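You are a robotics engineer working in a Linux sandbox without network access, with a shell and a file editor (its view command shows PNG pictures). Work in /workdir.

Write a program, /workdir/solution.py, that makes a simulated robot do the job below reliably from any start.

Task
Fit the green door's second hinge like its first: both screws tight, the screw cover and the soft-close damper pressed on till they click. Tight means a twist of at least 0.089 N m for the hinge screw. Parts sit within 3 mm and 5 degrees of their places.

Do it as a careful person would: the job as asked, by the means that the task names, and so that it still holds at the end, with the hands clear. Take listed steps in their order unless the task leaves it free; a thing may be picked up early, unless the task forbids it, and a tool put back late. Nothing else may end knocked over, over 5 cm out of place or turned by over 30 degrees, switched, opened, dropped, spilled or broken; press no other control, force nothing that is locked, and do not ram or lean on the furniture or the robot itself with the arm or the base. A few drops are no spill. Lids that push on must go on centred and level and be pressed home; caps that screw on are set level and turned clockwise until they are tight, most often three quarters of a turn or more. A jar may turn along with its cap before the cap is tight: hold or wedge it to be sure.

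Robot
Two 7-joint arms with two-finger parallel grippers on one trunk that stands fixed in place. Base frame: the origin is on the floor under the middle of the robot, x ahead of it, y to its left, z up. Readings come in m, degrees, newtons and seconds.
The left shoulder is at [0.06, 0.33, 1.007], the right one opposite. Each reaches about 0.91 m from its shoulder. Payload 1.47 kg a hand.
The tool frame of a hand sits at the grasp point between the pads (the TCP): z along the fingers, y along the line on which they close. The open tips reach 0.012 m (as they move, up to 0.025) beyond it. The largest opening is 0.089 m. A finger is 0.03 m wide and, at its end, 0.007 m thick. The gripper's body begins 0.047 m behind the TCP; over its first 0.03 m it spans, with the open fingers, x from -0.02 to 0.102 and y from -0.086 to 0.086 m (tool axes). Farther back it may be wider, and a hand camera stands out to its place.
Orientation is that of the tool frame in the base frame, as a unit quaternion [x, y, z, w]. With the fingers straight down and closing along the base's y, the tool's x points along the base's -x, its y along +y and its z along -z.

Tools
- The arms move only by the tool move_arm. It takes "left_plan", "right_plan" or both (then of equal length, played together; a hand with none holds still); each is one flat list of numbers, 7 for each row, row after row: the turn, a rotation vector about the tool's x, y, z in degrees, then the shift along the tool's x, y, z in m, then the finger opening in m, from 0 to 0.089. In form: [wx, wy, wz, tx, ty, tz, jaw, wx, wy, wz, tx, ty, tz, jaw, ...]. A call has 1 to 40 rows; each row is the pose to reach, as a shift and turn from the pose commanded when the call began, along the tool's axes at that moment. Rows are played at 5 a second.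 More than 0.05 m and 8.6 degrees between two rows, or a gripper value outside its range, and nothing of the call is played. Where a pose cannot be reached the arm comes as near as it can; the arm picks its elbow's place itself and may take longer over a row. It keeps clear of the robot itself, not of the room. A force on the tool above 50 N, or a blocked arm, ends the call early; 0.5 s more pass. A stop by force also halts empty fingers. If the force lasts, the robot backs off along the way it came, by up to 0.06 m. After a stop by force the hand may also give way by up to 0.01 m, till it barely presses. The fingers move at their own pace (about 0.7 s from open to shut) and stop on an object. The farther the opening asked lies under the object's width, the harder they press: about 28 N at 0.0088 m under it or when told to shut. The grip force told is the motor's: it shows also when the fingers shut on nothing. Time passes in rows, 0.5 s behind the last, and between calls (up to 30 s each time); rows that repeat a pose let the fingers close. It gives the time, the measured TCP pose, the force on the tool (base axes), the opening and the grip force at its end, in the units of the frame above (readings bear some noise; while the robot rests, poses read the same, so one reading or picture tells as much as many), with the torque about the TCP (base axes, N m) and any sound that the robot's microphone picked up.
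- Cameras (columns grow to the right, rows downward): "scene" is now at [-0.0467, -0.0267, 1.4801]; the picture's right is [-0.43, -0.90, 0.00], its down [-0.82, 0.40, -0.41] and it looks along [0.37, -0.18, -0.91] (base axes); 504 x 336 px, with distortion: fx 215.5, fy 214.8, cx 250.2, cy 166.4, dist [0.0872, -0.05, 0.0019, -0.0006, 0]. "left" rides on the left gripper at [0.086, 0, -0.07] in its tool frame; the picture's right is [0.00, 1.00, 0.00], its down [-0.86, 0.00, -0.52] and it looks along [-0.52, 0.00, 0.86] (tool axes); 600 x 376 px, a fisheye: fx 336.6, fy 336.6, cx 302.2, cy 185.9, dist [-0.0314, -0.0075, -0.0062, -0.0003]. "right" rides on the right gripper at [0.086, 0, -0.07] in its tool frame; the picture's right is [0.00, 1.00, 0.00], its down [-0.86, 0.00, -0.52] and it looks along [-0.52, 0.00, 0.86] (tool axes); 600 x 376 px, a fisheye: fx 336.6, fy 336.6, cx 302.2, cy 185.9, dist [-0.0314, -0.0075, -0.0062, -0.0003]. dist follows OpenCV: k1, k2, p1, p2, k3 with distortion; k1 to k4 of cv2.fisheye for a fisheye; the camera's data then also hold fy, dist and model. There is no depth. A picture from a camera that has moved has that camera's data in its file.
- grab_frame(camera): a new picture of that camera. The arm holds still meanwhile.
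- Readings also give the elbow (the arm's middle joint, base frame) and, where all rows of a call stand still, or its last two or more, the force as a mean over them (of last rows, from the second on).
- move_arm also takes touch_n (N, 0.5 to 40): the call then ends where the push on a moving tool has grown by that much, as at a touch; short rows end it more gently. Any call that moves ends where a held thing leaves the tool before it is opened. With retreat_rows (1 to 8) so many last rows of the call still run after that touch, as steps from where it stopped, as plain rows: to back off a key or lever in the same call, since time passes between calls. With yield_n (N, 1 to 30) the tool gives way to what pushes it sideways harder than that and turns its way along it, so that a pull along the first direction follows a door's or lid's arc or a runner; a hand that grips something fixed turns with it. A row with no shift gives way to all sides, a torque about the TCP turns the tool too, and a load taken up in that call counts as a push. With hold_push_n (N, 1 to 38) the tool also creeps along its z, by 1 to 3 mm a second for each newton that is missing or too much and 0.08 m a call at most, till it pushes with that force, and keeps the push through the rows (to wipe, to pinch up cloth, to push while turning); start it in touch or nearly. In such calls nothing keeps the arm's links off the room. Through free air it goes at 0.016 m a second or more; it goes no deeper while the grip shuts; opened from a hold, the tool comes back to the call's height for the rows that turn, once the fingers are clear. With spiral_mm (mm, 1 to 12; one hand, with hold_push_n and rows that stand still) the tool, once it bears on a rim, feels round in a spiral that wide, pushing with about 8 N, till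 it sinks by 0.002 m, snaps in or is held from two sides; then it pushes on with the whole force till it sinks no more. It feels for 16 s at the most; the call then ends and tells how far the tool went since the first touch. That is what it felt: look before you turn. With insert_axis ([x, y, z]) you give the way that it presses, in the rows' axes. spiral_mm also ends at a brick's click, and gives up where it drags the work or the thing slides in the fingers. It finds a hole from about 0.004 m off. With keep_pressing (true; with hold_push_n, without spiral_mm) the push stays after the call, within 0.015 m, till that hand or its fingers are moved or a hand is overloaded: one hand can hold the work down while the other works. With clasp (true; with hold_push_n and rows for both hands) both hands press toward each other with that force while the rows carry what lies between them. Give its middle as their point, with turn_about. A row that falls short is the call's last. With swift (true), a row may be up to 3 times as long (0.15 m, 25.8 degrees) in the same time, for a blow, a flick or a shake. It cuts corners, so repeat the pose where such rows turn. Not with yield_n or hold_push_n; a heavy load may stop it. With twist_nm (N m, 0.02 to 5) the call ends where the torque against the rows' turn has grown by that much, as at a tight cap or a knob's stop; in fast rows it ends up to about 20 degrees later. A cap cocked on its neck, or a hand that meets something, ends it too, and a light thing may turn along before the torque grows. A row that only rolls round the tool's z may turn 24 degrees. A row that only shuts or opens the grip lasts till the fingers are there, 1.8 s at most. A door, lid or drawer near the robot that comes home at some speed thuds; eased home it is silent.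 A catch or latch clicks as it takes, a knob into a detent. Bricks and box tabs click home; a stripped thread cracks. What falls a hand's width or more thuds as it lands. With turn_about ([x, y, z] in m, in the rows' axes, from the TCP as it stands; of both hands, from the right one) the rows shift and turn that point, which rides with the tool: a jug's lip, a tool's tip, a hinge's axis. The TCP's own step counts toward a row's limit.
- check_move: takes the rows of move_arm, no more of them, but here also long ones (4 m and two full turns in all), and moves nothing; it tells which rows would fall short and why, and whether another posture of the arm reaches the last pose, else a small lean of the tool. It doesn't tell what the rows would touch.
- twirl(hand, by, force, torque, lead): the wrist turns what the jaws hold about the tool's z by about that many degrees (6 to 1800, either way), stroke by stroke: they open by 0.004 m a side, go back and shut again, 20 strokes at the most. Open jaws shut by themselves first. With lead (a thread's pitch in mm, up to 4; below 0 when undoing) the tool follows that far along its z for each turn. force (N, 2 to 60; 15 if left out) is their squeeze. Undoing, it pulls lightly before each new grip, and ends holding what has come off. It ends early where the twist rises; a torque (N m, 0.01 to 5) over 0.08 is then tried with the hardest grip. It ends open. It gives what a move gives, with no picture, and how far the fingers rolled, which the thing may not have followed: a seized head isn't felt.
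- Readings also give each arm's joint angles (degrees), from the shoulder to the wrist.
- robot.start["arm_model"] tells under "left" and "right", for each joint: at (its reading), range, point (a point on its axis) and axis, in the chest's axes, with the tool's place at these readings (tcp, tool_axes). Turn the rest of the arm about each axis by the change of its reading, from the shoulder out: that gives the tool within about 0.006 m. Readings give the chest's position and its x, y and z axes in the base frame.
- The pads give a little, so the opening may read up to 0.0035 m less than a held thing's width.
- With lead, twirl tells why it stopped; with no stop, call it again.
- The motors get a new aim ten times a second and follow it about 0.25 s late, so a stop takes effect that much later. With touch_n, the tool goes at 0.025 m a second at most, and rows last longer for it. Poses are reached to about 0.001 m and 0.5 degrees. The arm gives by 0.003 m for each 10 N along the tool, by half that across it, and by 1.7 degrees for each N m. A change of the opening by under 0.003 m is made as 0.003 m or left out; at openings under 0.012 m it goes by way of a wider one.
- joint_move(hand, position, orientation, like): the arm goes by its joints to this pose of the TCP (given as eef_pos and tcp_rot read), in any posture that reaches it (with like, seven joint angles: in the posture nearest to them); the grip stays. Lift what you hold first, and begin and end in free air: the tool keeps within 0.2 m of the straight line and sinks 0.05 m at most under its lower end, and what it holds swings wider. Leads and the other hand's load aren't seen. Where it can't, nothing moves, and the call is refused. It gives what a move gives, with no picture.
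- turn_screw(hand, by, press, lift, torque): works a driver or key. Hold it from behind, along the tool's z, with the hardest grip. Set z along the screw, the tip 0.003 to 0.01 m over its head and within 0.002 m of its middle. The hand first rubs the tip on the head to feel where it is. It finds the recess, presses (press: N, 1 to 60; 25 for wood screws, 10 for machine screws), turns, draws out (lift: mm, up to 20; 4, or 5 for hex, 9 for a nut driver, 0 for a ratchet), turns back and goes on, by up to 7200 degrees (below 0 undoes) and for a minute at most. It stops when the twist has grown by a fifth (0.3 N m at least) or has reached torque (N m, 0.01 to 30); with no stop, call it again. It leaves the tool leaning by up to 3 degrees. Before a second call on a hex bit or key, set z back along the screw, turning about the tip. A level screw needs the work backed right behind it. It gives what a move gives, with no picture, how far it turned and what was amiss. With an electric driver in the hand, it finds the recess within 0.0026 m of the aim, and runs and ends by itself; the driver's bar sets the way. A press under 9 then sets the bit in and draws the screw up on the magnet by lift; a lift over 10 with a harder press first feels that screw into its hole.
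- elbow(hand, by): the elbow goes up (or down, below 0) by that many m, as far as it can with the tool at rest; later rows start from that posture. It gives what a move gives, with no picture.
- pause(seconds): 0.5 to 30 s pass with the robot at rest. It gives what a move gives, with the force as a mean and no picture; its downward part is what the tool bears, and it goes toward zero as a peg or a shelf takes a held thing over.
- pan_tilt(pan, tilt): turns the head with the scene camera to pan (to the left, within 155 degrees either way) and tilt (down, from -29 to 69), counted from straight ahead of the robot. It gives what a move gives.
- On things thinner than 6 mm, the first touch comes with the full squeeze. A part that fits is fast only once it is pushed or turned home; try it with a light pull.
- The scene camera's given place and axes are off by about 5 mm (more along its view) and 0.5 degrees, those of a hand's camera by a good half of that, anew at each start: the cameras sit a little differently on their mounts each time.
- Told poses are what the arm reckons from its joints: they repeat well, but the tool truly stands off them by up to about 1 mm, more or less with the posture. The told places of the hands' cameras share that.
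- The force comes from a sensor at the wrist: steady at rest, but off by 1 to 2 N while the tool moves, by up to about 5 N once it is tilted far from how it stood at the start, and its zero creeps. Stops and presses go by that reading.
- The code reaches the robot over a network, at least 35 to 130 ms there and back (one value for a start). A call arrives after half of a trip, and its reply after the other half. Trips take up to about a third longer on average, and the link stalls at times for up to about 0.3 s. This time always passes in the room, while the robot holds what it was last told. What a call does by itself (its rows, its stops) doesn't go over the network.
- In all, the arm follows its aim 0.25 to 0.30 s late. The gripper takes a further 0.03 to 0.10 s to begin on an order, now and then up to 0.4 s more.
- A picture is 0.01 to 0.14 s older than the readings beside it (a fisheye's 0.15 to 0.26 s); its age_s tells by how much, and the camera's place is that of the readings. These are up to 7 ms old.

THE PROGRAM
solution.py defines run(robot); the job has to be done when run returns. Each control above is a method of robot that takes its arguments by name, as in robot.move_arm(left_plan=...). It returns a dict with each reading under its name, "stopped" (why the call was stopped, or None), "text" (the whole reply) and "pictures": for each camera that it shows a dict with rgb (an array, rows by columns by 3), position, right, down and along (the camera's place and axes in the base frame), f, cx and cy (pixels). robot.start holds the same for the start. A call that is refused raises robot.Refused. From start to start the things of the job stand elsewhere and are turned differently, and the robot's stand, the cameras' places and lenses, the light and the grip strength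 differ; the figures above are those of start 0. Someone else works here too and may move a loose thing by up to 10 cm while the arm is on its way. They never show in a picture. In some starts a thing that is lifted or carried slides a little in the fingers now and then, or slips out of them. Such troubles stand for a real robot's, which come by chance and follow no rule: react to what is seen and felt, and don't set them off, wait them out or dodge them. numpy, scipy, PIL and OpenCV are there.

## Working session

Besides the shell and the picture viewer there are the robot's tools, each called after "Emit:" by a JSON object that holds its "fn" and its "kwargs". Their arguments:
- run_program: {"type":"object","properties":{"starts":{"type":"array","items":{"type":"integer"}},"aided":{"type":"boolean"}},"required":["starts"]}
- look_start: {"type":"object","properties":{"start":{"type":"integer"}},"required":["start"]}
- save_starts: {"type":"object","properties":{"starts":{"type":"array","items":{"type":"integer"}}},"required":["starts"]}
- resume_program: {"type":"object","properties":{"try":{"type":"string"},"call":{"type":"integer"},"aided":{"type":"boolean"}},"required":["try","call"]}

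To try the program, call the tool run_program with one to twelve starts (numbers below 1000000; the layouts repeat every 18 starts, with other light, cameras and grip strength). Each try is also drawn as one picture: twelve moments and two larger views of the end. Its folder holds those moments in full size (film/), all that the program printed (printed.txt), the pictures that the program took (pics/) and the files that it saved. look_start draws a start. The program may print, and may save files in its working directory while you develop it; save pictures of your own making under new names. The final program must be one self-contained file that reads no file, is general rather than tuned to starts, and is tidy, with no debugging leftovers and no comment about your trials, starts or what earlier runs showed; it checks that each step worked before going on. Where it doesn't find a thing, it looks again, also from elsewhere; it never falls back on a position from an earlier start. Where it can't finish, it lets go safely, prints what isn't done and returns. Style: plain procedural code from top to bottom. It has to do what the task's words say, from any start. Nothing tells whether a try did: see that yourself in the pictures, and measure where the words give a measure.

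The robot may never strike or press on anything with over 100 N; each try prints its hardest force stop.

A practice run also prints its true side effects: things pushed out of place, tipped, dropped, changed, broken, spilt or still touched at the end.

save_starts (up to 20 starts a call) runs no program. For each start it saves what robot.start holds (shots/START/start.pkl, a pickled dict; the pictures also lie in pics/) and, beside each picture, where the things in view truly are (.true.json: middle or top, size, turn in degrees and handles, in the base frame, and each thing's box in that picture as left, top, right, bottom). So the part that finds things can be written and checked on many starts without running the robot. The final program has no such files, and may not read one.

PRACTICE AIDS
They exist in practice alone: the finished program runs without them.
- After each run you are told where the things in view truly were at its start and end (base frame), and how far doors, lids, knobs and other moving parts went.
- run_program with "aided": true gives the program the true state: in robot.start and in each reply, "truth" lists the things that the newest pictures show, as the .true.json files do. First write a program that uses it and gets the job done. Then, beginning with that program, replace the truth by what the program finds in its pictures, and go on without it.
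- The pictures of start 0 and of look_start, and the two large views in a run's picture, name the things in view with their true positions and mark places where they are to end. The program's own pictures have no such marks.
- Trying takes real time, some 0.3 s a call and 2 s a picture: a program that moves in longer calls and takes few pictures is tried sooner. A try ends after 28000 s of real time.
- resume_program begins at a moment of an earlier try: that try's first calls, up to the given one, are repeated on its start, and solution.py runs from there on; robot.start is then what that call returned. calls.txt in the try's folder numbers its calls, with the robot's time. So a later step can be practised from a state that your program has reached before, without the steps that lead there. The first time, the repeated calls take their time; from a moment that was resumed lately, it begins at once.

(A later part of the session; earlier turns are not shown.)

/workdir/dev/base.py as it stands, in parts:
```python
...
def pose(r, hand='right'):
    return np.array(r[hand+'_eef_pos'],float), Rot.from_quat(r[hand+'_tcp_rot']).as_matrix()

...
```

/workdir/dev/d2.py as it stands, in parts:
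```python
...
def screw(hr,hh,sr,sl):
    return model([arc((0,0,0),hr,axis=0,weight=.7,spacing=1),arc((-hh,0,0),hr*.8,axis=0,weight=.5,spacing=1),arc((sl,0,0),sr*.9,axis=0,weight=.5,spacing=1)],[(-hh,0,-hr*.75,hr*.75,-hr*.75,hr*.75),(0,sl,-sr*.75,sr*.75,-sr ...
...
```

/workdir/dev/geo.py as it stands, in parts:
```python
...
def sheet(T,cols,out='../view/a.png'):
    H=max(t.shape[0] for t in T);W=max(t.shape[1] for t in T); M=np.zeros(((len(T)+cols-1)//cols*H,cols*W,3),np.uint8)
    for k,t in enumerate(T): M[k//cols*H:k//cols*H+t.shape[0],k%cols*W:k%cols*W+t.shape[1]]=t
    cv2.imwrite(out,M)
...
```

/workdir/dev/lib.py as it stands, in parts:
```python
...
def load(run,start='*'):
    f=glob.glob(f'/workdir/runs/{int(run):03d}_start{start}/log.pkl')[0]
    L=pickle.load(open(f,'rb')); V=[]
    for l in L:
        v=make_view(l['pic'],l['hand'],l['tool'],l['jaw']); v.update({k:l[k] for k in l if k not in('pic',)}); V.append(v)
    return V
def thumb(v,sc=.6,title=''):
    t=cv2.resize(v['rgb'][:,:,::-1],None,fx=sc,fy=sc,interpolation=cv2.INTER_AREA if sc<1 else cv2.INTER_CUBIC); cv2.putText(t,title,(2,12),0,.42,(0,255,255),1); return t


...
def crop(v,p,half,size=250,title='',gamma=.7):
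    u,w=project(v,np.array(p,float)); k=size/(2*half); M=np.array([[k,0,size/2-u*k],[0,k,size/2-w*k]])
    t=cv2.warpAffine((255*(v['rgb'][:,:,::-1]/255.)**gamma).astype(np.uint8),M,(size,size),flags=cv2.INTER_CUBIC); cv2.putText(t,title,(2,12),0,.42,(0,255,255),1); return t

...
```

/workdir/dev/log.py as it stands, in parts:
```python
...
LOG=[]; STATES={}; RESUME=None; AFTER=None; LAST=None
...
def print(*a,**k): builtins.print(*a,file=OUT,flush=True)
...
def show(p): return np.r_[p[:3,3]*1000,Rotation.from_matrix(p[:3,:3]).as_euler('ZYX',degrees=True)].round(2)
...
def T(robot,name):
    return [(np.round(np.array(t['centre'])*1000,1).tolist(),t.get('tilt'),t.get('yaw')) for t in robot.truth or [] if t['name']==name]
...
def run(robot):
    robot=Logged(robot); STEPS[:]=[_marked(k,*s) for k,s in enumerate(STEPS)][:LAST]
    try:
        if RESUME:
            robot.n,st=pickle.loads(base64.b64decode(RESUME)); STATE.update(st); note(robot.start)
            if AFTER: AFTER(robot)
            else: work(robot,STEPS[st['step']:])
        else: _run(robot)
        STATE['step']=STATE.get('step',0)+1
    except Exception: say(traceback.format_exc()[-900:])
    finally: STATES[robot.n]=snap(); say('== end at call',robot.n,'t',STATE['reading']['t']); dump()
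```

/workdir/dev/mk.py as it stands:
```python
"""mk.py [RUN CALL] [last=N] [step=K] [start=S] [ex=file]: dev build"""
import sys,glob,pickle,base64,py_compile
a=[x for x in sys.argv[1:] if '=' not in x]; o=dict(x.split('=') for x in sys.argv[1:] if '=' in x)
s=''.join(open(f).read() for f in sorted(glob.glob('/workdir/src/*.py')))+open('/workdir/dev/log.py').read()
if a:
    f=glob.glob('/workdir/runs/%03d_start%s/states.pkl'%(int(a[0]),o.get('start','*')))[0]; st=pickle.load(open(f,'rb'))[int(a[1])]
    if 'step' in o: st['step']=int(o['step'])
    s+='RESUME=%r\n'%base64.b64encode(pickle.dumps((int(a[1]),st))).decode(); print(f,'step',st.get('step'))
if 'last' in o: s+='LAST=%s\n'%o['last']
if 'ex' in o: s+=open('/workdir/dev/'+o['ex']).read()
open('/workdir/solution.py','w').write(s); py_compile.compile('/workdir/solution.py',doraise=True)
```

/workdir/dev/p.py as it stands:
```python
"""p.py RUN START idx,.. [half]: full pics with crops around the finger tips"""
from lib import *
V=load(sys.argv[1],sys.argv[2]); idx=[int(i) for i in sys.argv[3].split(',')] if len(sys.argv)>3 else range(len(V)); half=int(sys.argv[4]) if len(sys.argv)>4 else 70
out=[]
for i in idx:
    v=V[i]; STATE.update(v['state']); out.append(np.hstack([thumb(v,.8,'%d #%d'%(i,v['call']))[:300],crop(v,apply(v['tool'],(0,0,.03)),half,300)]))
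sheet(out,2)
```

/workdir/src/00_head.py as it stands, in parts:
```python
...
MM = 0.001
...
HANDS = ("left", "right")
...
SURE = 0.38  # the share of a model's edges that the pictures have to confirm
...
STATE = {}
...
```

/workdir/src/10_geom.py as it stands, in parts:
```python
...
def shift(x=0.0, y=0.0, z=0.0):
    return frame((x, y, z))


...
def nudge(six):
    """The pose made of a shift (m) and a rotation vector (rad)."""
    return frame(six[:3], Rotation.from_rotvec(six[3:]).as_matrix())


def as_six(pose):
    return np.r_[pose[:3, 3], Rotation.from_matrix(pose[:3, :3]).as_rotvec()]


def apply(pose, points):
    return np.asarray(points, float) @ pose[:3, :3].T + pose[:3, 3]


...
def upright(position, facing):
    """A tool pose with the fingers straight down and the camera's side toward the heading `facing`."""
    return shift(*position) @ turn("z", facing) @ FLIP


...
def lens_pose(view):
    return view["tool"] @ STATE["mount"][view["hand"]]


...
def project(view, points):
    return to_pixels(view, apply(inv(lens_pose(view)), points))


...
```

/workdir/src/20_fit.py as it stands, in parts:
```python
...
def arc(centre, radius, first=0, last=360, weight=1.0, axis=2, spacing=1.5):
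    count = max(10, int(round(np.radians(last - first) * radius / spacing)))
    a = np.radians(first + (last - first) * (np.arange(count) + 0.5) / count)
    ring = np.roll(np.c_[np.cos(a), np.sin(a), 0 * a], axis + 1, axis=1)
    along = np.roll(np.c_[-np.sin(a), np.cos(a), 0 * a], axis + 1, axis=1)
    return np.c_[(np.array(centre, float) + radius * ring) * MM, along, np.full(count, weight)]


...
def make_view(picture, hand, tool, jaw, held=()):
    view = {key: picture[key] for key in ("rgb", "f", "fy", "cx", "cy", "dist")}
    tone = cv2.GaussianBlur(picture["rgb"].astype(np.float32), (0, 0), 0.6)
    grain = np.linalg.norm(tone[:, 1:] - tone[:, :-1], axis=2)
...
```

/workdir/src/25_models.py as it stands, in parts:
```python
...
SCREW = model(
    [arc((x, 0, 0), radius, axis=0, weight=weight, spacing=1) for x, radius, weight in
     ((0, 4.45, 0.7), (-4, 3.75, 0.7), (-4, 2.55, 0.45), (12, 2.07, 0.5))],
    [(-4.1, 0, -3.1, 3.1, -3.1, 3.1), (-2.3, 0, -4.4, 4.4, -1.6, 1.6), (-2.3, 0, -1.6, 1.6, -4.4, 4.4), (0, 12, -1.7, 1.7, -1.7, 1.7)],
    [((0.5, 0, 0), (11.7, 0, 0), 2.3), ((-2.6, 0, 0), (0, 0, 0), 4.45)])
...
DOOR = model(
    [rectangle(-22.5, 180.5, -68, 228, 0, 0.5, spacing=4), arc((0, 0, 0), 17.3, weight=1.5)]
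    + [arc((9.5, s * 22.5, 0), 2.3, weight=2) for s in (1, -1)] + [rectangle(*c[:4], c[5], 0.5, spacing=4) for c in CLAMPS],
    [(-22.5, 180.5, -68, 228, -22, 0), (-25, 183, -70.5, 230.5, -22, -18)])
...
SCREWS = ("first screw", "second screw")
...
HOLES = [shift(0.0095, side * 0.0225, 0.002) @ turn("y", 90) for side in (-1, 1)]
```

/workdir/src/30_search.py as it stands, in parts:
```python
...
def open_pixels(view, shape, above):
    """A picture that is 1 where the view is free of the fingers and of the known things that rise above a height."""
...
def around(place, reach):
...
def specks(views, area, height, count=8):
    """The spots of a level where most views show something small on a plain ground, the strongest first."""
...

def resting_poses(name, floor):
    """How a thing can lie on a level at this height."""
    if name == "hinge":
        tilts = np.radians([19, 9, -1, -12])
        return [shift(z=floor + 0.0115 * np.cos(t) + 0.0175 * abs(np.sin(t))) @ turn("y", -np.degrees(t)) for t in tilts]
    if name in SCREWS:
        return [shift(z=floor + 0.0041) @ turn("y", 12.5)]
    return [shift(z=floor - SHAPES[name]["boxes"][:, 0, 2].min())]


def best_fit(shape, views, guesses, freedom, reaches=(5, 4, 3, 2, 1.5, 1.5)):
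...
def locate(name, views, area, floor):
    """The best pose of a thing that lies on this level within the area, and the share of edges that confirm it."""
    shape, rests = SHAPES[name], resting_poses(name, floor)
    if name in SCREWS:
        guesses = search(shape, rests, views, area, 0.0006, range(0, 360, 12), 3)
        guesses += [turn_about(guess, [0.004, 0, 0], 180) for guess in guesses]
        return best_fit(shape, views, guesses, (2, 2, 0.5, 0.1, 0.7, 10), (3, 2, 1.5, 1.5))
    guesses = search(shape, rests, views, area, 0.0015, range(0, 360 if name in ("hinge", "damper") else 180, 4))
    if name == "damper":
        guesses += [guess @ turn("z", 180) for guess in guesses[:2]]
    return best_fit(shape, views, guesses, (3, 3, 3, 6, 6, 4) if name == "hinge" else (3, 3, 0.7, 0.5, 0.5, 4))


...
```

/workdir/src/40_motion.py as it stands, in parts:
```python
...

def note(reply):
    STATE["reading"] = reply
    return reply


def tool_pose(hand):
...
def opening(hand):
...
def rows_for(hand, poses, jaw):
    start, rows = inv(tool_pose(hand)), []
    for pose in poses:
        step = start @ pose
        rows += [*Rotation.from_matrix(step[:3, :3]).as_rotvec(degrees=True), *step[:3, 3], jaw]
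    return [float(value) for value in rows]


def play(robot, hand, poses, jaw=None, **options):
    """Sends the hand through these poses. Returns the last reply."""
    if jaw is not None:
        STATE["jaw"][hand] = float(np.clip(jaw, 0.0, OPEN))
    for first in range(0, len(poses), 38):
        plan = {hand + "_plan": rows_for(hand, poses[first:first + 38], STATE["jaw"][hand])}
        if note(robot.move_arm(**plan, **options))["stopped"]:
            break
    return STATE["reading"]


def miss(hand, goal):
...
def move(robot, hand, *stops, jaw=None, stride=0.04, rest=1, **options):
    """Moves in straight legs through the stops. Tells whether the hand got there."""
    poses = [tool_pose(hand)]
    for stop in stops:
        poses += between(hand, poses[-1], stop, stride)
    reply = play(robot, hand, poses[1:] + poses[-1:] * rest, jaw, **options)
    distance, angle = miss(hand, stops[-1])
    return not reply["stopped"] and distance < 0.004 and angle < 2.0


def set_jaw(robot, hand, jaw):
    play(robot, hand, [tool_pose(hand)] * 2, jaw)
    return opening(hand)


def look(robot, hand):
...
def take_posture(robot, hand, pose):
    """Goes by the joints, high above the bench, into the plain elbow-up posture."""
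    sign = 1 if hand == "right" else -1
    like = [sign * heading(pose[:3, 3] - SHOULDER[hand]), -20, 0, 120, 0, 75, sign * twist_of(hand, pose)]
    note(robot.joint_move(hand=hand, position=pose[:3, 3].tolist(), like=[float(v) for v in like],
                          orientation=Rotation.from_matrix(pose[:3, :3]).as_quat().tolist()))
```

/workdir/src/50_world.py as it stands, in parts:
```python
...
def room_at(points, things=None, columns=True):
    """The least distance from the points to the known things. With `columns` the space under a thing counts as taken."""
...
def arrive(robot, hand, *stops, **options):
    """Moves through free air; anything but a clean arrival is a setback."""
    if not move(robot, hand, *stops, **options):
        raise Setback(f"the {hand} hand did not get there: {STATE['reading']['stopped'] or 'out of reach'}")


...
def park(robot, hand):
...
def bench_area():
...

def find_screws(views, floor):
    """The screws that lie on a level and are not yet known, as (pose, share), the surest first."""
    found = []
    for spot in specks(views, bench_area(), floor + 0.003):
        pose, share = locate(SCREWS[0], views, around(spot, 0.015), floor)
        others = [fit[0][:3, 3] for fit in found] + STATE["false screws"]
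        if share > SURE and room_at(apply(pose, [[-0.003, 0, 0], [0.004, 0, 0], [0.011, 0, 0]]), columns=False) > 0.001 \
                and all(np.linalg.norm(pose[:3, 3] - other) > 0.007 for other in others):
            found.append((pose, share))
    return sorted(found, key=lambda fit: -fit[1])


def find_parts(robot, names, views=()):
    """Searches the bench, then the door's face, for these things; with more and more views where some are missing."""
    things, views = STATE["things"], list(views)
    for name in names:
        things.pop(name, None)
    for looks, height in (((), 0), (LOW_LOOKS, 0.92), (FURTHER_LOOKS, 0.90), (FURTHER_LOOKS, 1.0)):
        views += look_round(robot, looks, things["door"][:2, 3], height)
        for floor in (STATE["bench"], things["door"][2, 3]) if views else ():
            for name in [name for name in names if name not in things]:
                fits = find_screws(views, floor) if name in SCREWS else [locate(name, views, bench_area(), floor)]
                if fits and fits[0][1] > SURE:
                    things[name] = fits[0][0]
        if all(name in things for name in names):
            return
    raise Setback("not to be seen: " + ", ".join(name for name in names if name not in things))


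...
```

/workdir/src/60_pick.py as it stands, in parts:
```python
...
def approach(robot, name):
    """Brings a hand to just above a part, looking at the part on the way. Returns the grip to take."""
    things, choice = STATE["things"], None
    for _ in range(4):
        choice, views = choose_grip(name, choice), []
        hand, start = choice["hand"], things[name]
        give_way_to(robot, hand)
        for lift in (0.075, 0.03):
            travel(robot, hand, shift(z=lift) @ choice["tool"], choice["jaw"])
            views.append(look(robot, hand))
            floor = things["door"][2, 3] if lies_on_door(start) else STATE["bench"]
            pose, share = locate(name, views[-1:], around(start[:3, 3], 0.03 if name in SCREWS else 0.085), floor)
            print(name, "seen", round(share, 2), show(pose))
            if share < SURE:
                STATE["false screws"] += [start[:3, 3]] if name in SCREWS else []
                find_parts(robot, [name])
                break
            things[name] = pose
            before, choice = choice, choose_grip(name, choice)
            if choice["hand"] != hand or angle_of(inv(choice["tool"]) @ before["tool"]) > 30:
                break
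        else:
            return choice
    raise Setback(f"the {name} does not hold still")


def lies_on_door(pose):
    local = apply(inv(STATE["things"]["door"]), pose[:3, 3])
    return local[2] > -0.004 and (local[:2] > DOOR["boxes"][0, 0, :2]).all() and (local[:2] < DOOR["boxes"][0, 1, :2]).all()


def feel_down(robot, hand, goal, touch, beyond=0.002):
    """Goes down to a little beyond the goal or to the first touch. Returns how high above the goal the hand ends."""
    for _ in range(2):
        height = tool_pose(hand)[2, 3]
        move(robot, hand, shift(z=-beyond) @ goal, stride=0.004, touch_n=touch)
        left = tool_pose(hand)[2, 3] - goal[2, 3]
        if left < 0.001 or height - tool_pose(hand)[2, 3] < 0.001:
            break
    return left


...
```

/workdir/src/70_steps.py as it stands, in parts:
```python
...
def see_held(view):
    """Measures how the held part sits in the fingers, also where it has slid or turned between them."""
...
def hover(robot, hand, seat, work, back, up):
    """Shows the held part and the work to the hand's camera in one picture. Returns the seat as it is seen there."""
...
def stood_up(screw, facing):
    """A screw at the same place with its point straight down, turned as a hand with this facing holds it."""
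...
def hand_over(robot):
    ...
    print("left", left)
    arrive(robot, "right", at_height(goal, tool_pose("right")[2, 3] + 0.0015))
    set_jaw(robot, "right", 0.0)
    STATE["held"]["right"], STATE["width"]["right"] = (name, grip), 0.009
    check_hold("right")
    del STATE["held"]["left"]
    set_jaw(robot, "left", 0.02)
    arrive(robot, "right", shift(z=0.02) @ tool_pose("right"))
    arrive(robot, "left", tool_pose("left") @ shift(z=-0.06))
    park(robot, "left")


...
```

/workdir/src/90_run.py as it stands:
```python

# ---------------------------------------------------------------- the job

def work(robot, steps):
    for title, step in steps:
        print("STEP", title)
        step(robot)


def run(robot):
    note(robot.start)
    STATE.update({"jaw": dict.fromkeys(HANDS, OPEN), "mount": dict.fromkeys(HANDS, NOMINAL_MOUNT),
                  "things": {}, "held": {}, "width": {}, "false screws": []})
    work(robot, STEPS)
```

```bash
cd /workdir; python3 - <<'E'
p='/workdir/src/30_search.py'; s=open(p).read()
s=s.replace('''def resting_poses(''','''def glitter(views, screw):
    """How much more fine light and shade the pictures show within a screw's outline than round it (0 to 1)."""
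    rims = [apply(screw, np.vstack([arc((x, 0, 0), radius, axis=0)[:, :3] for x in ends]))
            for ends, radius in (((-3.5, 0), 4.2), ((0, 12), 2.1))]
    marks = []
    for view in views:
        free, body = open_pixels(view, SCREW, screw[2, 3] - 0.002) > 0, np.zeros(view["rgb"].shape[:2], np.uint8)
        for rim in rims:
            cv2.fillConvexPoly(body, cv2.convexHull(project(view, rim).round().astype(np.int32)), 1)
        fineness = view["f"] * MM / np.linalg.norm(lens_pose(view)[:3, 3] - screw[:3, 3])
        away = cv2.distanceTransform(1 - body, cv2.DIST_L2, 3) / fineness
        inner, ring = free & (body > 0), free & (away > 3) & (away < 7)
        if inner.sum() > max(10, 0.6 * body.sum()) and ring.sum() > 0.5 * inner.sum():
            smooth = cv2.GaussianBlur(view["tone"], (0, 0), 1.5 * fineness)
            busy = np.minimum(np.linalg.norm(view["tone"] - smooth, axis=2) / (np.linalg.norm(smooth, axis=2) + 25) / 0.15, 1)
            marks.append(busy[inner].mean() - busy[ring].mean())
    return float(np.median(marks)) if marks else 0.0


def resting_poses(''')
s=s.replace('''        return best_fit(shape, views, guesses, (2, 2, 0.5, 0.1, 0.7, 10), (3, 2, 1.5, 1.5))
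''','''        pose, share = best_fit(shape, views, guesses, (2, 2, 0.5, 0.1, 0.7, 10), (3, 2, 1.5, 1.5))
        return pose, 0.55 * (share + glitter(views, pose)) if share else 0.0
''')
open(p,'w').write(s)
p='/workdir/src/50_world.py'; s=open(p).read()
a=s.index('def find_screws'); b=s.index('def find_parts')
s=s[:a]+'''def lies_on_door(pose):
    local = apply(inv(STATE["things"]["door"]), pose[:3, 3])
    return local[2] > -0.004 and (local[:2] > DOOR["boxes"][0, 0, :2]).all() and (local[:2] < DOOR["boxes"][0, 1, :2]).all()


def find_screw(views, floor):
    """The surest screw that lies on a level and is not yet known, as (pose, share)."""
    fits = [locate(SCREWS[0], views, around(spot, 0.015), floor) for spot in specks(views, bench_area(), floor + 0.003)
            if floor == STATE["bench"] or lies_on_door(shift(*spot))]
    along = [[-0.003, 0, 0], [0.004, 0, 0], [0.011, 0, 0]]
    return max((fit for fit in fits if room_at(apply(fit[0], along), columns=False) > 0.001), key=lambda fit: fit[1], default=(None, 0.0))


'''+s[b:]
s=s.replace('''                fits = find_screws(views, floor) if name in SCREWS else [locate(name, views, bench_area(), floor)]
                if fits and fits[0][1] > SURE:
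                    things[name] = fits[0][0]
''','''                pose, share = find_screw(views, floor) if name in SCREWS else locate(name, views, bench_area(), floor)
                print("found", name, round(share, 2), pose is not None and show(pose))
                if share > SURE and (floor == STATE["bench"] or lies_on_door(pose)):
                    things[name] = pose
''')
s=s.replace('''    """Moves through free air; anything but a clean arrival is a setback."""
    if not move(robot, hand, *stops, **options):
        raise''','''    """Moves through free air, with a second go for what a long way leaves over; anything but a clean arrival is a setback."""
    there = move(robot, hand, *stops, **options)
    if not STATE["reading"]["stopped"] and miss(hand, stops[-1])[0] > 0.0025:
        there = move(robot, hand, stops[-1])
    if not there:
        raise''')
open(p,'w').write(s)
p='/workdir/src/60_pick.py'; s=open(p).read()
s=s.replace('''                STATE["false screws"] += [start[:3, 3]] if name in SCREWS else []
''','')
a=s.index('def lies_on_door'); b=s.index('def feel_down'); s=s[:a]+s[b:]
open(p,'w').write(s)
E
sed -i 's/, "false screws": \[\]//' src/90_run.py; sed -i 's/say(traceback.format_exc()\[-900:\])/print(traceback.format_exc()); say(traceback.format_exc()[-200:])/' dev/log.py; python3 dev/mk.py 24 72
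```

```text
/workdir/runs/024_start0/states.pkl step 3
```

Emit:
{"fn": "resume_program", "kwargs": {"try": "024_start0", "call": 72, "aided": true}}

```text
start 0: the program ran to its end; ended at 240 s after 22 calls; force stops 1, the hardest at 61 N; side effects: dh screw1 is still touched; picture: runs/027_start0/film.png
truly, at the start (base frame, m): loose cup hinge middle [0.297, -0.238, 0.752], turned -15.0 degrees; hinge screw middle [0.351, -0.068, 0.743], turned -113.0 degrees; hinge screw middle [0.357, -0.134, 0.743], turned -34.0 degrees; hinge screw cover middle [0.274, -0.059, 0.745], turned 12.0 degrees; soft-close damper middle [0.282, 0.062, 0.751], turned 137.0 degrees; electric cross screwdriver middle [0.469, -0.235, 0.899], turned -91.0 degrees; way bar (green end pushed in: it drives in; red: o middle [0.464, -0.235, 0.848], slid to 0.005 (shut -0.005, open 0.005); electric cross screwdriver shaft middle [0.47, -0.235, 0.795], turned to 0.0 degrees (shut 0.0, open 360.0); tool block middle [0.47, -0.235, 0.775], turned -91.0 degrees; hinge leaflet middle [0.709, -0.015, 0.873], turned -90.0 degrees; handover label middle [0.433, 0.335, 0.8], turned -90.0 degrees; label feeder middle [0.473, 0.335, 0.77], turned -90.0 degrees
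truly, at the end (base frame, m): loose cup hinge middle [0.388, -0.055, 0.767], turned -90.0 degrees; hinge screw middle [0.297, 0.153, 0.743], turned 7.0 degrees; hinge screw middle [0.347, 0.018, 0.933], turned 62.0 degrees; hinge screw cover middle [0.274, -0.059, 0.745], turned 12.0 degrees; soft-close damper middle [0.282, 0.062, 0.751], turned 137.0 degrees; electric cross screwdriver middle [0.469, -0.235, 0.899], turned -91.0 degrees; way bar (green end pushed in: it drives in; red: o middle [0.464, -0.235, 0.848], slid to 0.005 (shut -0.005, open 0.005); electric cross screwdriver shaft middle [0.47, -0.235, 0.795], turned to 0.0 degrees (shut 0.0, open 360.0); tool block middle [0.47, -0.235, 0.775], turned -91.0 degrees; handover label middle [0.433, 0.335, 0.8], turned -90.0 degrees; hinge leaflet middle [0.709, -0.015, 0.873], turned -90.0 degrees; label feeder middle [0.473, 0.335, 0.77], turned -90.0 degrees
truly, parts that move: way bar (green end pushed in: it drives in; red: o slides from -5 (shut) to 5 (open) mm: 5 at the start, 5 to 5 on the way, 5 at the end; electric cross screwdriver shaft turns from 0 (shut) to 360 (open) degrees: 0 at the start, 0 to 0 on the way, 0 at the end; handover box right front ear turns from 90 (shut) to 0 (open) degrees: -0 at the start, -0 to -0 on the way, -0 at the end; handover box front wall turns from 90 (shut) to 0 (open) degrees: 0 at the start, 0 to 0 on the way, 0 at the end; handover box right outer wall turns from 90 (shut) to 0 (open) degrees: -0 at the start, -0 to -0 on the way, -0 at the end; handover box right wall top turns from 90 (shut) to 0 (open) degrees: -0 at the start, -0 to -0 on the way, -0 at the end; handover box right inner wall turns from 90 (shut) to 0 (open) degrees: -0 at the start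, -0 to -0 on the way, -0 at the end; handover box right back ear turns from 90 (shut) to 0 (open) degrees: 0 at the start, 0 to 0 on the way, 0 at the end
== step 3 start the first screw at call 72
not get there: stopped in row 7 (right hand): the force on the tool passed its limit at 61 N (the readings are from after the stop) (hand on the other arm); the commanded pose is now the measured one

== end at call 94 t 239.9
```

```bash
cd /workdir; cut -c1-200 runs/027_start0/trace.txt
```

```text
STEP start the first screw
== step 3 start the first screw at call 72
#73 t201 r  p[ 250.1 -519.7 1100.6] f-45 tilt0.3 F[0.2 0.3 0.3] T[-0.03  0.   -0.02] jaw28.4 g0 
#74 t210 l  p[ 372.6 -129.5  839.2] f-164 tilt1.0 F[0.  0.  0.1] T[-0.01  0.   -0.01] jaw12.8 g0 
#75 pic 0 left 
first screw seen 0.65 [ 352.65 -134.8   743.53   14.32   12.5     0.5 ]
#76 t212 l  p[ 372.9 -129.8  795. ] f-166 tilt0.3 F[-0.1 -0.2  0.2] T[ 0.02 -0.01 -0.01] jaw12.8 g0 
#77 pic 1 left 
first screw seen 0.58 [ 352.21 -135.1   743.6    14.65   12.48    0.57]
#78 t213 l  p[ 372.2 -130.2  784.5] f-166 tilt0.3 F[ 0.  -0.1  0.1] T[ 0.01 -0.01 -0.01] jaw12.8 g0 
#79 t215 l {'touch_n': 2.5} p[ 373.4 -130.4  765.2] f-166 tilt0.6 F[-0.1  0.1  0.6] T[ 0.02 -0.02 -0.01] jaw12.8 g0 stopped in row 7 (left hand): TOUCH 
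#80 t216 l  p[ 373.4 -130.4  765.1] f-166 tilt0.6 F[-0.1 -0.2  0.2] T[ 0.01 -0.02 -0.01] jaw4.0 g25 
#81 t217 l  p[ 373.2 -130.1  777.1] f-166 tilt0.6 F[ 0.  -0.2  0. ] T[ 0.03  0.   -0.01] jaw4.0 g25 
#82 t223 l  p[340.7  30.  870.3] f-100 tilt77.7 F[0.1 0.3 0. ] T[ 0.02 -0.04  0.01] jaw4.0 g25 
#83 pic 2 left 
held first screw 0.68 [ 0.4  -0.15  0.38 -0.   -0.02 -0.  ]
#84 t224 l  p[340.7  29.9 870.4] f-100 tilt77.2 F[-0.1  0.   0. ] T[ 0.03 -0.04  0.02] jaw4.0 g25 
#85 t229 r  p[335.8   5.3 929. ] f-100 tilt0.1 F[ 0.2 -0.1  0.5] T[ 0.02 -0.01 -0.02] jaw15.7 g0 
#86 pic 3 right 
offered 0.61 [ 0.01 -0.24  1.28  0.09 -0.05 -0.  ]
#87 t231 r  p[337.3   6.2 918.1] f-100 tilt0.1 F[0.2 0.  0.3] T[ 0.02  0.   -0.01] jaw15.7 g0 
#88 t232 r {'touch_n': 2} p[338.1   6.8 908.5] f-100 tilt0.1 F[0.6 0.3 1.1] T[-0.02  0.06  0.  ] jaw15.7 g0 stopped in row 5 (right hand): TOUCH
left -0.0010203192711684128
#89 t233 r  p[337.4   7.3 909.3] f-100 tilt0.1 F[0.2 0.3 0.1] T[-0.02  0.01 -0.01] jaw15.7 g0 
#90 t234 r  p[337.4   7.3 909.3] f-100 tilt0.1 F[0.3 0.2 0. ] T[0.   0.03 0.  ] jaw8.8 g28 
#91 t236 l  p[340.8  30.  870.2] f-100 tilt77.2 F[0.1 0.4 0.1] T[ 0.03 -0.03  0.01] jaw20.0 g0 
#92 t237 r  p[337.    6.8 929.9] f-100 tilt0.1 F[0.1 0.2 0.2] T[ 0.01 -0.02 -0.01] jaw8.8 g29 
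#93 t238 l  p[351.1  87.5 883.4] f-100 tilt77.2 F[ 0.   0.2 -0.2] T[-0.01 -0.04  0.03] jaw20.0 g0 
#94 t240 l  p[ 348.4   91.  1042.7] f-98 tilt74.1 F[-0.4  5.3  0.9] T[ 0.   -0.08  0.11] jaw19.6 g0 stopped in row 7 (right hand): the force on the tool passed its limit at 61 N (the readings are from
     {'stops so far': '1, the hardest at 61 N'}
Traceback (most recent call last):
  File "solution.py", line 1225, in run
    else: work(robot,STEPS[st['step']:])
          ~~~~^^^^^^^^^^^^^^^^^^^^^^^^^^
  File "solution.py", line 1167, in work
    step(robot)
    ~~~~^^^^^^^
  File "solution.py", line 1217, in g
    STATE['step']=k; STATES[robot.n]=snap(); say('== step %d %s at call %d'%(k,title,robot.n)); return step(robot)
                                                                                                       ~~~~^^^^^^^
  File "solution.py", line 1160, in <lambda>
    ("start the first screw", lambda robot: start_screw(robot, 0))]
                                            ~~~~~~~~~~~^^^^^^^^^^
  File "solution.py", line 1153, in start_screw
    hand_over(robot)
    ~~~~~~~~~^^^^^^^
  File "solution.py", line 1148, in hand_over
    park(robot, "left")
    ~~~~^^^^^^^^^^^^^^^
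  File "solution.py", line 713, in park
    travel(robot, hand, parking(hand))
    ~~~~~~^^^^^^^^^^^^^^^^^^^^^^^^^^^^
  File "solution.py", line 703, in travel
    arrive(robot, hand, *[pose for pose in over if height > min(start[2, 3], goal[2, 3]) + 0.001], goal, jaw=jaw, rest=2)
    ~~~~~~^^^^^^^^^^^^^^^^^^^^^^^^^^^^^^^^^^^^^^^^^^^^^^^^^^^^^^^^^^^^^^^^^^^^^^^^^^^^^^^^^^^^^^^^^^^^^^^^^^^^^^^^^^^^^^^
  File "solution.py", line 690, in arrive
    raise Setback(f"the {hand} hand did not get there: {STATE['reading']['stopped'] or 'out of reach'}")
<run_path>.Setback: the left hand did not get there: stopped in row 7 (right hand): the force on the tool passed its limit at 61 N (the readings are from after the stop) (hand on the other arm); the c

not get there: stopped in row 7 (right hand): the force on the tool passed its limit at 61 N (the readings are from after the stop) (hand on the other arm); the commanded pose is now the measured one

== end at call 94 t 239.9
```

```bash
cd /workdir; python3 - <<'E'
p='/workdir/src/70_steps.py'; s=open(p).read()
s=s.replace('''    arrive(robot, "left", tool_pose("left") @ shift(z=-0.06))
''','''    arrive(robot, "left", tool_pose("left") @ shift(z=-0.17))
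''')
open(p,'w').write(s)
E
cat > dev/e1.py <<'E'
def AFTER(robot):
    rng=np.random.default_rng(1); h='right'
    arrive(robot,'left',tool_pose('left')@shift(z=-.11)); park(robot,'left')
    robot.verbose=0
    for base in (upright((.424,-.077,.86),100),upright((.47,-.10,.86),0)):
      move(robot,h,shift(z=.02)@base)
      cmd=tool_pose(h)
      def go(goal,**o):
        nonlocal cmd
        cmd=cmd@inv(tool_pose(h))@goal; move(robot,h,goal,**o); p=tool_pose(h)
        return '%s d%s'%(((p-goal)[:3,3]*1000).round(1),((p-cmd)[:3,3]*1000).round(1))
      for k in range(10):
        g=shift(*rng.normal(0,.001,2))@base
        print(go(shift(z=.015)@g),'|',go(shift(z=.010)@g),'|',go(shift(z=.005)@g,stride=.004),'|',go(g,stride=.004,touch_n=5))
E
python3 dev/mk.py 27 93 ex=e1.py
```

```text
/workdir/runs/027_start0/states.pkl step 3
```

Emit:
{"fn": "resume_program", "kwargs": {"try": "027_start0", "call": 93}}

```text
start 0: the program ran to its end; ended at 347 s after 84 calls; force stops 0; side effects: dh screw1 is still touched; picture: runs/028_start0/film.png
truly, at the start (base frame, m): loose cup hinge middle [0.297, -0.238, 0.752], turned -15.0 degrees; hinge screw middle [0.351, -0.068, 0.743], turned -113.0 degrees; hinge screw middle [0.357, -0.134, 0.743], turned -34.0 degrees; hinge screw cover middle [0.274, -0.059, 0.745], turned 12.0 degrees; soft-close damper middle [0.282, 0.062, 0.751], turned 137.0 degrees; electric cross screwdriver middle [0.469, -0.235, 0.899], turned -91.0 degrees; way bar (green end pushed in: it drives in; red: o middle [0.464, -0.235, 0.848], slid to 0.005 (shut -0.005, open 0.005); electric cross screwdriver shaft middle [0.47, -0.235, 0.795], turned to 0.0 degrees (shut 0.0, open 360.0); tool block middle [0.47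, -0.235, 0.775], turned -91.0 degrees; hinge leaflet middle [0.709, -0.015, 0.873], turned -90.0 degrees; handover label middle [0.433, 0.335, 0.8], turned -90.0 degrees; label feeder middle [0.473, 0.335, 0.77], turned -90.0 degrees
truly, at the end (base frame, m): loose cup hinge middle [0.388, -0.055, 0.767], turned -90.0 degrees; hinge screw middle [0.472, -0.1, 0.833], turned 161.0 degrees; hinge screw cover middle [0.274, -0.059, 0.745], turned 12.0 degrees; soft-close damper middle [0.282, 0.062, 0.751], turned 137.0 degrees; way bar (green end pushed in: it drives in; red: o middle [0.464, -0.235, 0.848], slid to 0.005 (shut -0.005, open 0.005); electric cross screwdriver middle [0.469, -0.235, 0.899], turned -91.0 degrees; electric cross screwdriver shaft middle [0.47, -0.235, 0.795], turned to 0.0 degrees (shut 0.0, open 360.0); tool block middle [0.47, -0.235, 0.775], turned -91.0 degrees; hinge leaflet middle [0.709, -0.015, 0.873], turned -90.0 degrees; handover box right front ear middle [0.277, 0.508, 0.741], turned to -0.0 degrees (shut 90.0, open 0.0); handover box front wall middle [0.276, 0.61, 0.741], turned to 0.0 degrees (shut 90.0, open 0.0); handover box right outer wall middle [0.357, 0.497, 0.741], turned to -0.0 degrees (shut 90.0, open 0.0); handover box right wall top middle [0.357, 0.464, 0.741], turned to -0.0 degrees (shut 90.0, open 0.0); handover box right inner wall middle [0.357, 0.432, 0.741], turned to -0.0 degrees (shut 90.0, open 0.0); handover box middle [0.357, 0.61, 0.741], turned -90.0 degrees; handover label middle [0.433, 0.335, 0.8], turned -90.0 degrees
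truly, parts that move: way bar (green end pushed in: it drives in; red: o slides from -5 (shut) to 5 (open) mm: 5 at the start, 5 to 5 on the way, 5 at the end; electric cross screwdriver shaft turns from 0 (shut) to 360 (open) degrees: 0 at the start, 0 to 0 on the way, 0 at the end; handover box right front ear turns from 90 (shut) to 0 (open) degrees: -0 at the start, -0 to -0 on the way, -0 at the end; handover box front wall turns from 90 (shut) to 0 (open) degrees: 0 at the start, 0 to 0 on the way, 0 at the end; handover box right outer wall turns from 90 (shut) to 0 (open) degrees: -0 at the start, -0 to -0 on the way, -0 at the end; handover box right wall top turns from 90 (shut) to 0 (open) degrees: -0 at the start, -0 to -0 on the way, -0 at the end; handover box right inner wall turns from 90 (shut) to 0 (open) degrees: -0 at the start, -0 to -0 on the way, -0 at the end; handover box right back ear turns from 90 (shut) to 0 (open) degrees: 0 at the start, 0 to 0 on the way, 0 at the end
== end at call 177 t 347.2
```

```bash
cd /workdir; cut -c1-200 runs/028_start0/trace.txt
```

```text
#94 t239 l  p[369.3 193.9 907.7] f-100 tilt77.2 F[0.  0.2 0. ] T[ 0.02 -0.03  0.02] jaw20.0 g0 
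#95 t247 l  p[ 249.7  519.2 1100.4] f45 tilt0.3 F[ 0.1 -0.1  0. ] T[ 0.01  0.01 -0.01] jaw20.0 g0 
[-1.1 -0.3 -0.1] d[-1.1 -0.3 -0.1] | [0.9 1.1 0.2] d[-0.3  0.8  0.1] | [-0.4 -1.   0. ] d[-0.7 -0.3  0.1] | [0.3 0.6 0. ] d[-0.4  0.3  0.1]
[-0.1 -0.2 -0.1] d[-0.5  0.2  0. ] | [-0.  -0.1 -0.3] d[-0.5  0.1 -0.3] | [ 0.2 -0.2  0.3] d[-0.4 -0.1  0. ] | [-0.5  0.  -0.4] d[-0.9 -0.1 -0.4]
[-0.   0.1  0.4] d[-0.9  0.1  0. ] | [0.2 0.4 0. ] d[-0.7  0.4  0. ] | [ 0.7 -0.5 -0.1] d[ 0.  -0.2 -0.1] | [-0.5  0.1 -0.1] d[-0.5 -0.1 -0.2]
[ 0.4 -0.1 -0.4] d[-0.  -0.1 -0.6] | [-0.5  0.9  0.5] d[-0.5  0.8 -0.1] | [-0.2 -1.   0.2] d[-0.6 -0.2  0.1] | [ 0.5  0.5 -0.2] d[-0.1  0.3 -0.1]
[-0.2  0.2  0.1] d[-0.3  0.5  0. ] | [-0.4  0.2 -0.1] d[-0.7  0.7 -0.1] | [ 0.8 -0.2  0.1] d[0.1 0.5 0. ] | [-0.3 -0.3  0.4] d[-0.2  0.3  0.4]
[ 0.3 -0.1  0. ] d[0.1 0.1 0.4] | [-0.3  0.3 -0.4] d[-0.2  0.3  0. ] | [-0.1 -0.3 -0.2] d[-0.4 -0.  -0.2] | [-0.   0.3 -0.1] d[-0.4  0.2 -0.3]
[ 0.4  0.2 -0.3] d[ 0.1  0.4 -0.6] | [-0.4 -0.6  0.8] d[-0.3 -0.2  0.2] | [ 0.3 -0.1 -0.4] d[ 0.  -0.4 -0.2] | [-0.4  0.4  0. ] d[-0.3 -0.  -0.2]
[ 0.3  0.2 -0.6] d[-0.   0.2 -0.8] | [-0.1  0.3  0.5] d[-0.2  0.5 -0.3] | [0.1 0.2 0. ] d[-0.1  0.6 -0.3] | [ 0.1 -0.4  0.3] d[-0.   0.3  0. ]
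[ 0.1  0.4 -0.1] d[ 0.1  0.7 -0.1] | [-0.5 -0.1 -0.1] d[-0.5  0.5 -0.2] | [-0.1 -0.2  0.3] d[-0.6  0.3  0.1] | [ 0.5 -0.5 -0.4] d[-0.2 -0.2 -0.3]
[ 0.4 -0.   0.4] d[ 0.2 -0.2  0.1] | [-0.4  0.6 -1. ] d[-0.2  0.4 -0.9] | [0.1 0.1 0.4] d[-0.1  0.4 -0.5] | [-0.2 -0.2  0.3] d[-0.3  0.2 -0.2]
[-0.1 -0.1 -0.2] d[-0.1 -0.1 -0.2] | [ 0.2 -0.3 -0.2] d[ 0.1 -0.4 -0.4] | [ 0.4 -0.2  0.2] d[ 0.5 -0.7 -0.2] | [-0.4  0.4  0.3] d[ 0.  -0.3  0.1]
[ 0.2  0.3 -0.4] d[ 0.2  0.  -0.3] | [-0.2 -0.7  0.1] d[ 0.  -0.7 -0.2] | [0.4 0.4 0.6] d[ 0.4 -0.3  0.4] | [-0.2  0.4 -0.7] d[ 0.2  0.1 -0.3]
[-0.4 -0.9 -0.1] d[-0.1 -0.8 -0.4] | [0.4 0.7 0.1] d[ 0.3 -0.1 -0.3] | [-0.1 -0.   0.4] d[ 0.2 -0.2  0.1] | [-0.2 -0.2 -0.6] d[-0.  -0.4 -0.5]
[-0.2  0.6  0.4] d[-0.2  0.3 -0.1] | [ 0.6 -1.   0. ] d[ 0.4 -0.6 -0.1] | [-0.1  0.3  0. ] d[ 0.2 -0.3 -0.1] | [-0.3 -0.2 -0.5] d[-0.1 -0.5 -0.6]
[-0.2  0.4  0.7] d[-0.2 -0.1  0.1] | [ 0.1 -0.  -0.3] d[-0.1 -0.1 -0.2] | [ 0.9 -0.4  0.3] d[ 0.8 -0.5  0.1] | [-0.8 -0.   0.3] d[-0.1 -0.5  0.4]
[ 0.5  0.3 -1. ] d[ 0.4 -0.2 -0.6] | [-0.1 -0.6  0.3] d[ 0.3 -0.8 -0.3] | [-0.1  0.6  0.4] d[ 0.1 -0.2  0.1] | [-0.4 -0.3  0.1] d[-0.3 -0.5  0.2]
[0.3 0.2 0.1] d[ 0.1 -0.3  0.3] | [ 0.1  0.2 -0.6] d[ 0.2 -0.2 -0.3] | [-0.1 -0.   0. ] d[ 0.  -0.2 -0.3] | [ 0.3 -0.1  0.6] d[ 0.3 -0.4  0.3]
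[-0.2  0.6 -0.6] d[ 0.1  0.3 -0.3] | [-0.2 -0.9  0.2] d[-0.2 -0.6 -0.1] | [ 0.3  0.2 -0.3] d[ 0.1 -0.3 -0.4] | [0.1 0.3 0. ] d[ 0.1 -0.  -0.4]
[-0.1  0.5  0.2] d[ 0.1  0.5 -0.2] | [ 0.3 -0.6 -0.1] d[ 0.3 -0.1 -0.3] | [-0.4 -0.2  0.6] d[-0.1 -0.2  0.3] | [-0.1 -0.2 -0.1] d[-0.2 -0.4  0.2]
[ 0.4  0.6 -0.2] d[0.3 0.2 0. ] | [-0.5 -0.5 -0.5] d[-0.2 -0.3 -0.5] | [ 0.3 -0.   0. ] d[ 0.1 -0.4 -0.5] | [ 0.5 -0.   0.6] d[ 0.6 -0.4  0.1]
== end at call 177 t 347.2
```

```bash
cd /workdir; python3 - <<'E'
p='/workdir/src/40_motion.py'; s=open(p).read()
s=s.replace('''def note(reply):
    STATE["reading"] = reply
    return reply
''','''def note(reply, *hands):
    """Keeps a reply as the last reading. The hands named are taken to be commanded to where they now are."""
    STATE["reading"] = reply
    STATE["aim"].update({hand: tool_pose(hand) for hand in hands})
    return reply
''')
s=s.replace('start, rows = inv(tool_pose(hand)), []','start, rows = inv(STATE["aim"][hand]), []')
s=s.replace('''        plan = {hand + "_plan": rows_for(hand, poses[first:first + 38], STATE["jaw"][hand])}
        if note(robot.move_arm(**plan, **options))["stopped"]:
            break
''','''        leg = poses[first:first + 38]
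        if note(robot.move_arm(**{hand + "_plan": rows_for(hand, leg, STATE["jaw"][hand])}, **options), hand)["stopped"]:
            break
        distance, angle = miss(hand, leg[-1])
        if distance < 0.0015 and angle < 1.5 and "hold_push_n" not in options:
            # The arm lands with some scatter about its command, so only a part of the miss is believed.
            STATE["aim"][hand] = leg[-1] @ nudge(0.3 * as_six(inv(leg[-1]) @ tool_pose(hand)))
''')
s=s.replace('    poses = [tool_pose(hand)]\n','    poses = [STATE["aim"][hand]]\n')
s=s.replace('play(robot, hand, [tool_pose(hand)] * 2, jaw)','play(robot, hand, [STATE["aim"][hand]] * 2, jaw)')
s=s.replace('as_quat().tolist()))','as_quat().tolist()), hand)')
open(p,'w').write(s)
p='/workdir/src/90_run.py'; s=open(p).read()
s=s.replace('    note(robot.start)\n','').replace('"width": {}})\n','"width": {}, "aim": {}})\n    note(robot.start, *HANDS)\n')
open(p,'w').write(s)
p='/workdir/dev/log.py'; s=open(p).read()
s=s.replace("STATE.update(st); note(robot.start)","STATE.update(st); had='aim' in STATE; STATE.setdefault('aim',{}); note(robot.start,*(() if had else HANDS))")
open(p,'w').write(s)
E
cat src/90_run.py
cat > dev/e1.py <<'E'
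def AFTER(robot):
    h='right'
    arrive(robot,'left',tool_pose('left')@shift(z=-.11)); park(robot,'left')
    hole = STATE["things"]["hinge"] @ HOLES[0]
    seat = hover(robot, "right", stood_up(shift(z=0.01) @ hole, 100), "hinge", 0.0, 0.012)
    print(show(seat), show(STATE["held"]["right"][1]), T(robot, "hinge screw"))
    robot.verbose=0
    g=STATE['held'][h][1]; tip=apply(g,(.012,0,0)); spot=apply(seat,(.012,0,0))
    for x,y in [(0,0)]+[(r*a,r*b) for r in(.6,1.2,1.8) for a,b in((1,0),(-1,0),(0,1),(0,-1))]+[(0,0)]:
        goal=upright(spot+[x*MM,y*MM,0],100)@shift(*-tip)
        arrive(robot,h,shift(z=.006)@goal)
        move(robot,h,shift(z=-.003)@goal,stride=.002,touch_n=1.5)
        print(x,y,((apply(tool_pose(h),tip)-spot)*1000).round(2),np.round(STATE['reading'][h+'_force'],1),(STATE['reading']['stopped'] or '')[:20])
    look(robot,h); see_held(make_view(LOG[-1]['pic'],h,tool_pose(h),opening(h)))
E
python3 dev/mk.py 27 93 ex=e1.py
```

```text
# ---------------------------------------------------------------- the job

def work(robot, steps):
    for title, step in steps:
        print("STEP", title)
        step(robot)


def run(robot):
    STATE.update({"jaw": dict.fromkeys(HANDS, OPEN), "mount": dict.fromkeys(HANDS, NOMINAL_MOUNT),
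                  "things": {}, "held": {}, "width": {}, "aim": {}})
    note(robot.start, *HANDS)
    work(robot, STEPS)
/workdir/runs/027_start0/states.pkl step 3
```

Emit:
{"fn": "resume_program", "kwargs": {"try": "027_start0", "call": 93, "aided": true}}

```text
start 0: the program ran to its end; ended at 293 s after 33 calls; force stops 0; side effects: dh screw1 is still touched; picture: runs/029_start0/film.png
truly, at the start (base frame, m): loose cup hinge middle [0.297, -0.238, 0.752], turned -15.0 degrees; hinge screw middle [0.351, -0.068, 0.743], turned -113.0 degrees; hinge screw middle [0.357, -0.134, 0.743], turned -34.0 degrees; hinge screw cover middle [0.274, -0.059, 0.745], turned 12.0 degrees; soft-close damper middle [0.282, 0.062, 0.751], turned 137.0 degrees; electric cross screwdriver middle [0.469, -0.235, 0.899], turned -91.0 degrees; way bar (green end pushed in: it drives in; red: o middle [0.464, -0.235, 0.848], slid to 0.005 (shut -0.005, open 0.005); electric cross screwdriver shaft middle [0.47, -0.235, 0.795], turned to 0.0 degrees (shut 0.0, open 360.0); tool block middle [0.47, -0.235, 0.775], turned -91.0 degrees; hinge leaflet middle [0.709, -0.015, 0.873], turned -90.0 degrees; handover label middle [0.433, 0.335, 0.8], turned -90.0 degrees; label feeder middle [0.473, 0.335, 0.77], turned -90.0 degrees
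truly, at the end (base frame, m): loose cup hinge middle [0.388, -0.055, 0.767], turned -90.0 degrees; hinge screw middle [0.424, -0.079, 0.772], turned -98.0 degrees; hinge screw cover middle [0.274, -0.059, 0.745], turned 12.0 degrees; soft-close damper middle [0.282, 0.062, 0.751], turned 137.0 degrees; electric cross screwdriver shaft middle [0.47, -0.235, 0.795], turned to 0.0 degrees (shut 0.0, open 360.0); tool block middle [0.47, -0.235, 0.775], turned -91.0 degrees; way bar (green end pushed in: it drives in; red: o middle [0.464, -0.235, 0.848], slid to 0.005 (shut -0.005, open 0.005); electric cross screwdriver middle [0.469, -0.235, 0.899], turned -91.0 degrees; hinge leaflet middle [0.709, -0.015, 0.873], turned -90.0 degrees; handover box right inner wall middle [0.357, 0.432, 0.741], turned to -0.0 degrees (shut 90.0, open 0.0); handover label middle [0.433, 0.335, 0.8], turned -90.0 degrees; handover box right back ear middle [0.437, 0.508, 0.741], turned to 0.0 degrees (shut 90.0, open 0.0); handover box back wall middle [0.438, 0.61, 0.741], turned to -0.0 degrees (shut 90.0, open 0.0); label feeder middle [0.473, 0.335, 0.77], turned -90.0 degrees; handover box left outer wall middle [0.357, 0.723, 0.741], turned to -0.0 degrees (shut 90.0, open 0.0); handover box left wall top middle [0.357, 0.756, 0.741], turned to -0.0 degrees (shut 90.0, open 0.0)
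truly, parts that move: way bar (green end pushed in: it drives in; red: o slides from -5 (shut) to 5 (open) mm: 5 at the start, 5 to 5 on the way, 5 at the end; electric cross screwdriver shaft turns from 0 (shut) to 360 (open) degrees: 0 at the start, 0 to 0 on the way, 0 at the end; handover box right inner wall turns from 90 (shut) to 0 (open) degrees: -0 at the start, -0 to -0 on the way, -0 at the end; handover box right wall top turns from 90 (shut) to 0 (open) degrees: -0 at the start, -0 to -0 on the way, -0 at the end; handover box right outer wall turns from 90 (shut) to 0 (open) degrees: -0 at the start, -0 to -0 on the way, -0 at the end; handover box right front ear turns from 90 (shut) to 0 (open) degrees: -0 at the start, -0 to -0 on the way, -0 at the end; handover box right back ear turns from 90 (shut) to 0 (open) degrees: 0 at the start, 0 to 0 on the way, 0 at the end; handover box front wall turns from 90 (shut) to 0 (open) degrees: 0 at the start, 0 to 0 on the way, 0 at the end
== end at call 126 t 292.8
```

```bash
cd /workdir; cut -c1-200 runs/029_start0/trace.txt; cd dev; python3 p.py 29 0
```

```text
#94 t239 l  p[369.3 194.1 908. ] f-100 tilt77.2 F[-0.1  0.1  0. ] T[ 0.02 -0.03  0.03] jaw20.0 g0 
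#95 t247 l  p[ 250.6  519.5 1100.7] f45 tilt0.2 F[ 0.1 -0.2  0.1] T[ 0.02  0.01 -0.01] jaw20.0 g0 
#96 t255 r  p[424.5 -77.2 810. ] f100 tilt0.2 F[0.  0.2 0.2] T[-0.01 -0.03 -0.01] jaw8.8 g28 
#97 pic 0 right 
held first screw 0.64 [ 0.12 -0.08 -0.41 -0.02 -1.32  0.  ]
fixed hinge 0.66 [ 0.23 -0.38  0.26 -0.03  0.   -0.  ]
[ 424.33  -77.46  773.77 -104.35   90.    -24.32] [   0.41   -0.08   23.81 -179.16  -88.68  179.16] [([424.0, -76.0, 783.0], 2, -99.0)]
0 0 [-0.08 -0.16 -1.38] [ 0.2 -0.4  0.5] stopped in row 6 (ri
0.6 0.0 [-0.38 -0.39 -1.57] [-0.1 -0.2  0.4] stopped in row 6 (ri
-0.6 0.0 [-0.14  0.19  0.92] [0.1 0.1 0.9] stopped in row 5 (ri
0.0 0.6 [-0.14  0.39 -1.48] [-0.1 -0.6  0.8] stopped in row 5 (ri
0.0 -0.6 [-0.49  0.31 -1.37] [0.6 0.1 0.7] stopped in row 6 (ri
1.2 0.0 [0.81 0.11 1.03] [0.1 0.6 0.7] stopped in row 5 (ri
-1.2 0.0 [-0.18  0.25 -1.38] [ 2.   0.7 -2.9] stopped in row 6 (ri
0.0 1.2 [-0.48  0.82 -1.68] [0.2 0.  0.3] stopped in row 6 (ri
0.0 -1.2 [-0.24 -0.83  1.23] [0.5 0.1 0.4] stopped in row 5 (ri
1.8 0.0 [ 2.16 -0.23  1.13] [0.5 0.2 0.1] stopped in row 5 (ri
-1.8 0.0 [-1.89  0.75  0.93] [0.2 0.1 0.5] stopped in row 5 (ri
0.0 1.8 [-0.49  0.7  -1.77] [ 0.3 -0.1  0.6] stopped in row 6 (ri
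0.0 -1.8 [-0.03 -1.42  1.12] [0.3 0.3 0.6] stopped in row 5 (ri
0 0 [ 0.01 -0.49  0.93] [ 0.1  0.3 -0.1] stopped in row 5 (ri
held first screw 0.76 [-2.76 -0.03 -0.36  0.01 -0.89 -0.  ]
== end at call 126 t 292.8
```

View /workdir/view/a.png

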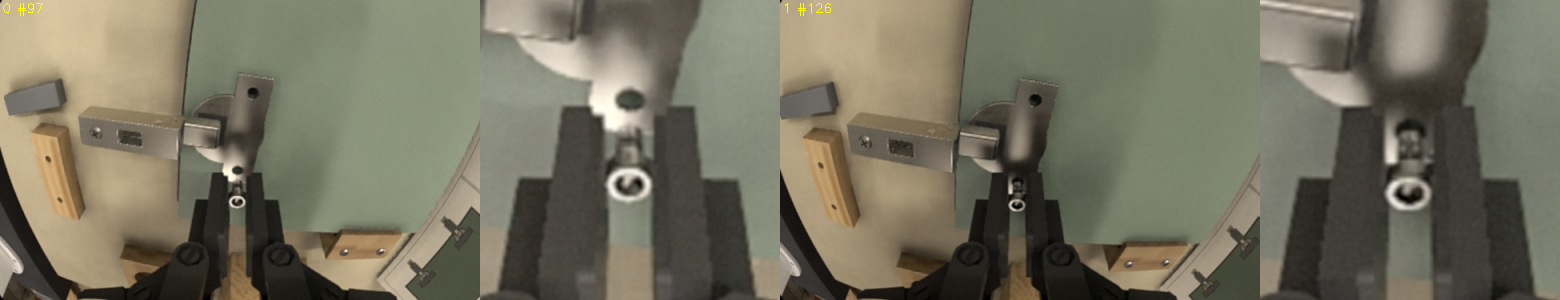

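```bash
cd /workdir/dev; cat > q4.py <<'E'
from lib import *
STATE['mount']=dict(pickle.load(open('../runs/024_start0/states.pkl','rb'))[30]['mount'])
out=[]
for r,i in((21,0),(21,2),(22,0),(22,1)):
    v=load(r,0)[i]; out.append(np.hstack([thumb(v,1.064)[:400],crop(v,apply(v['tool'],(0,0,.15)),40,400)]))
sheet(out,2)
E
python3 q4.py
```

```text
(no output)
```

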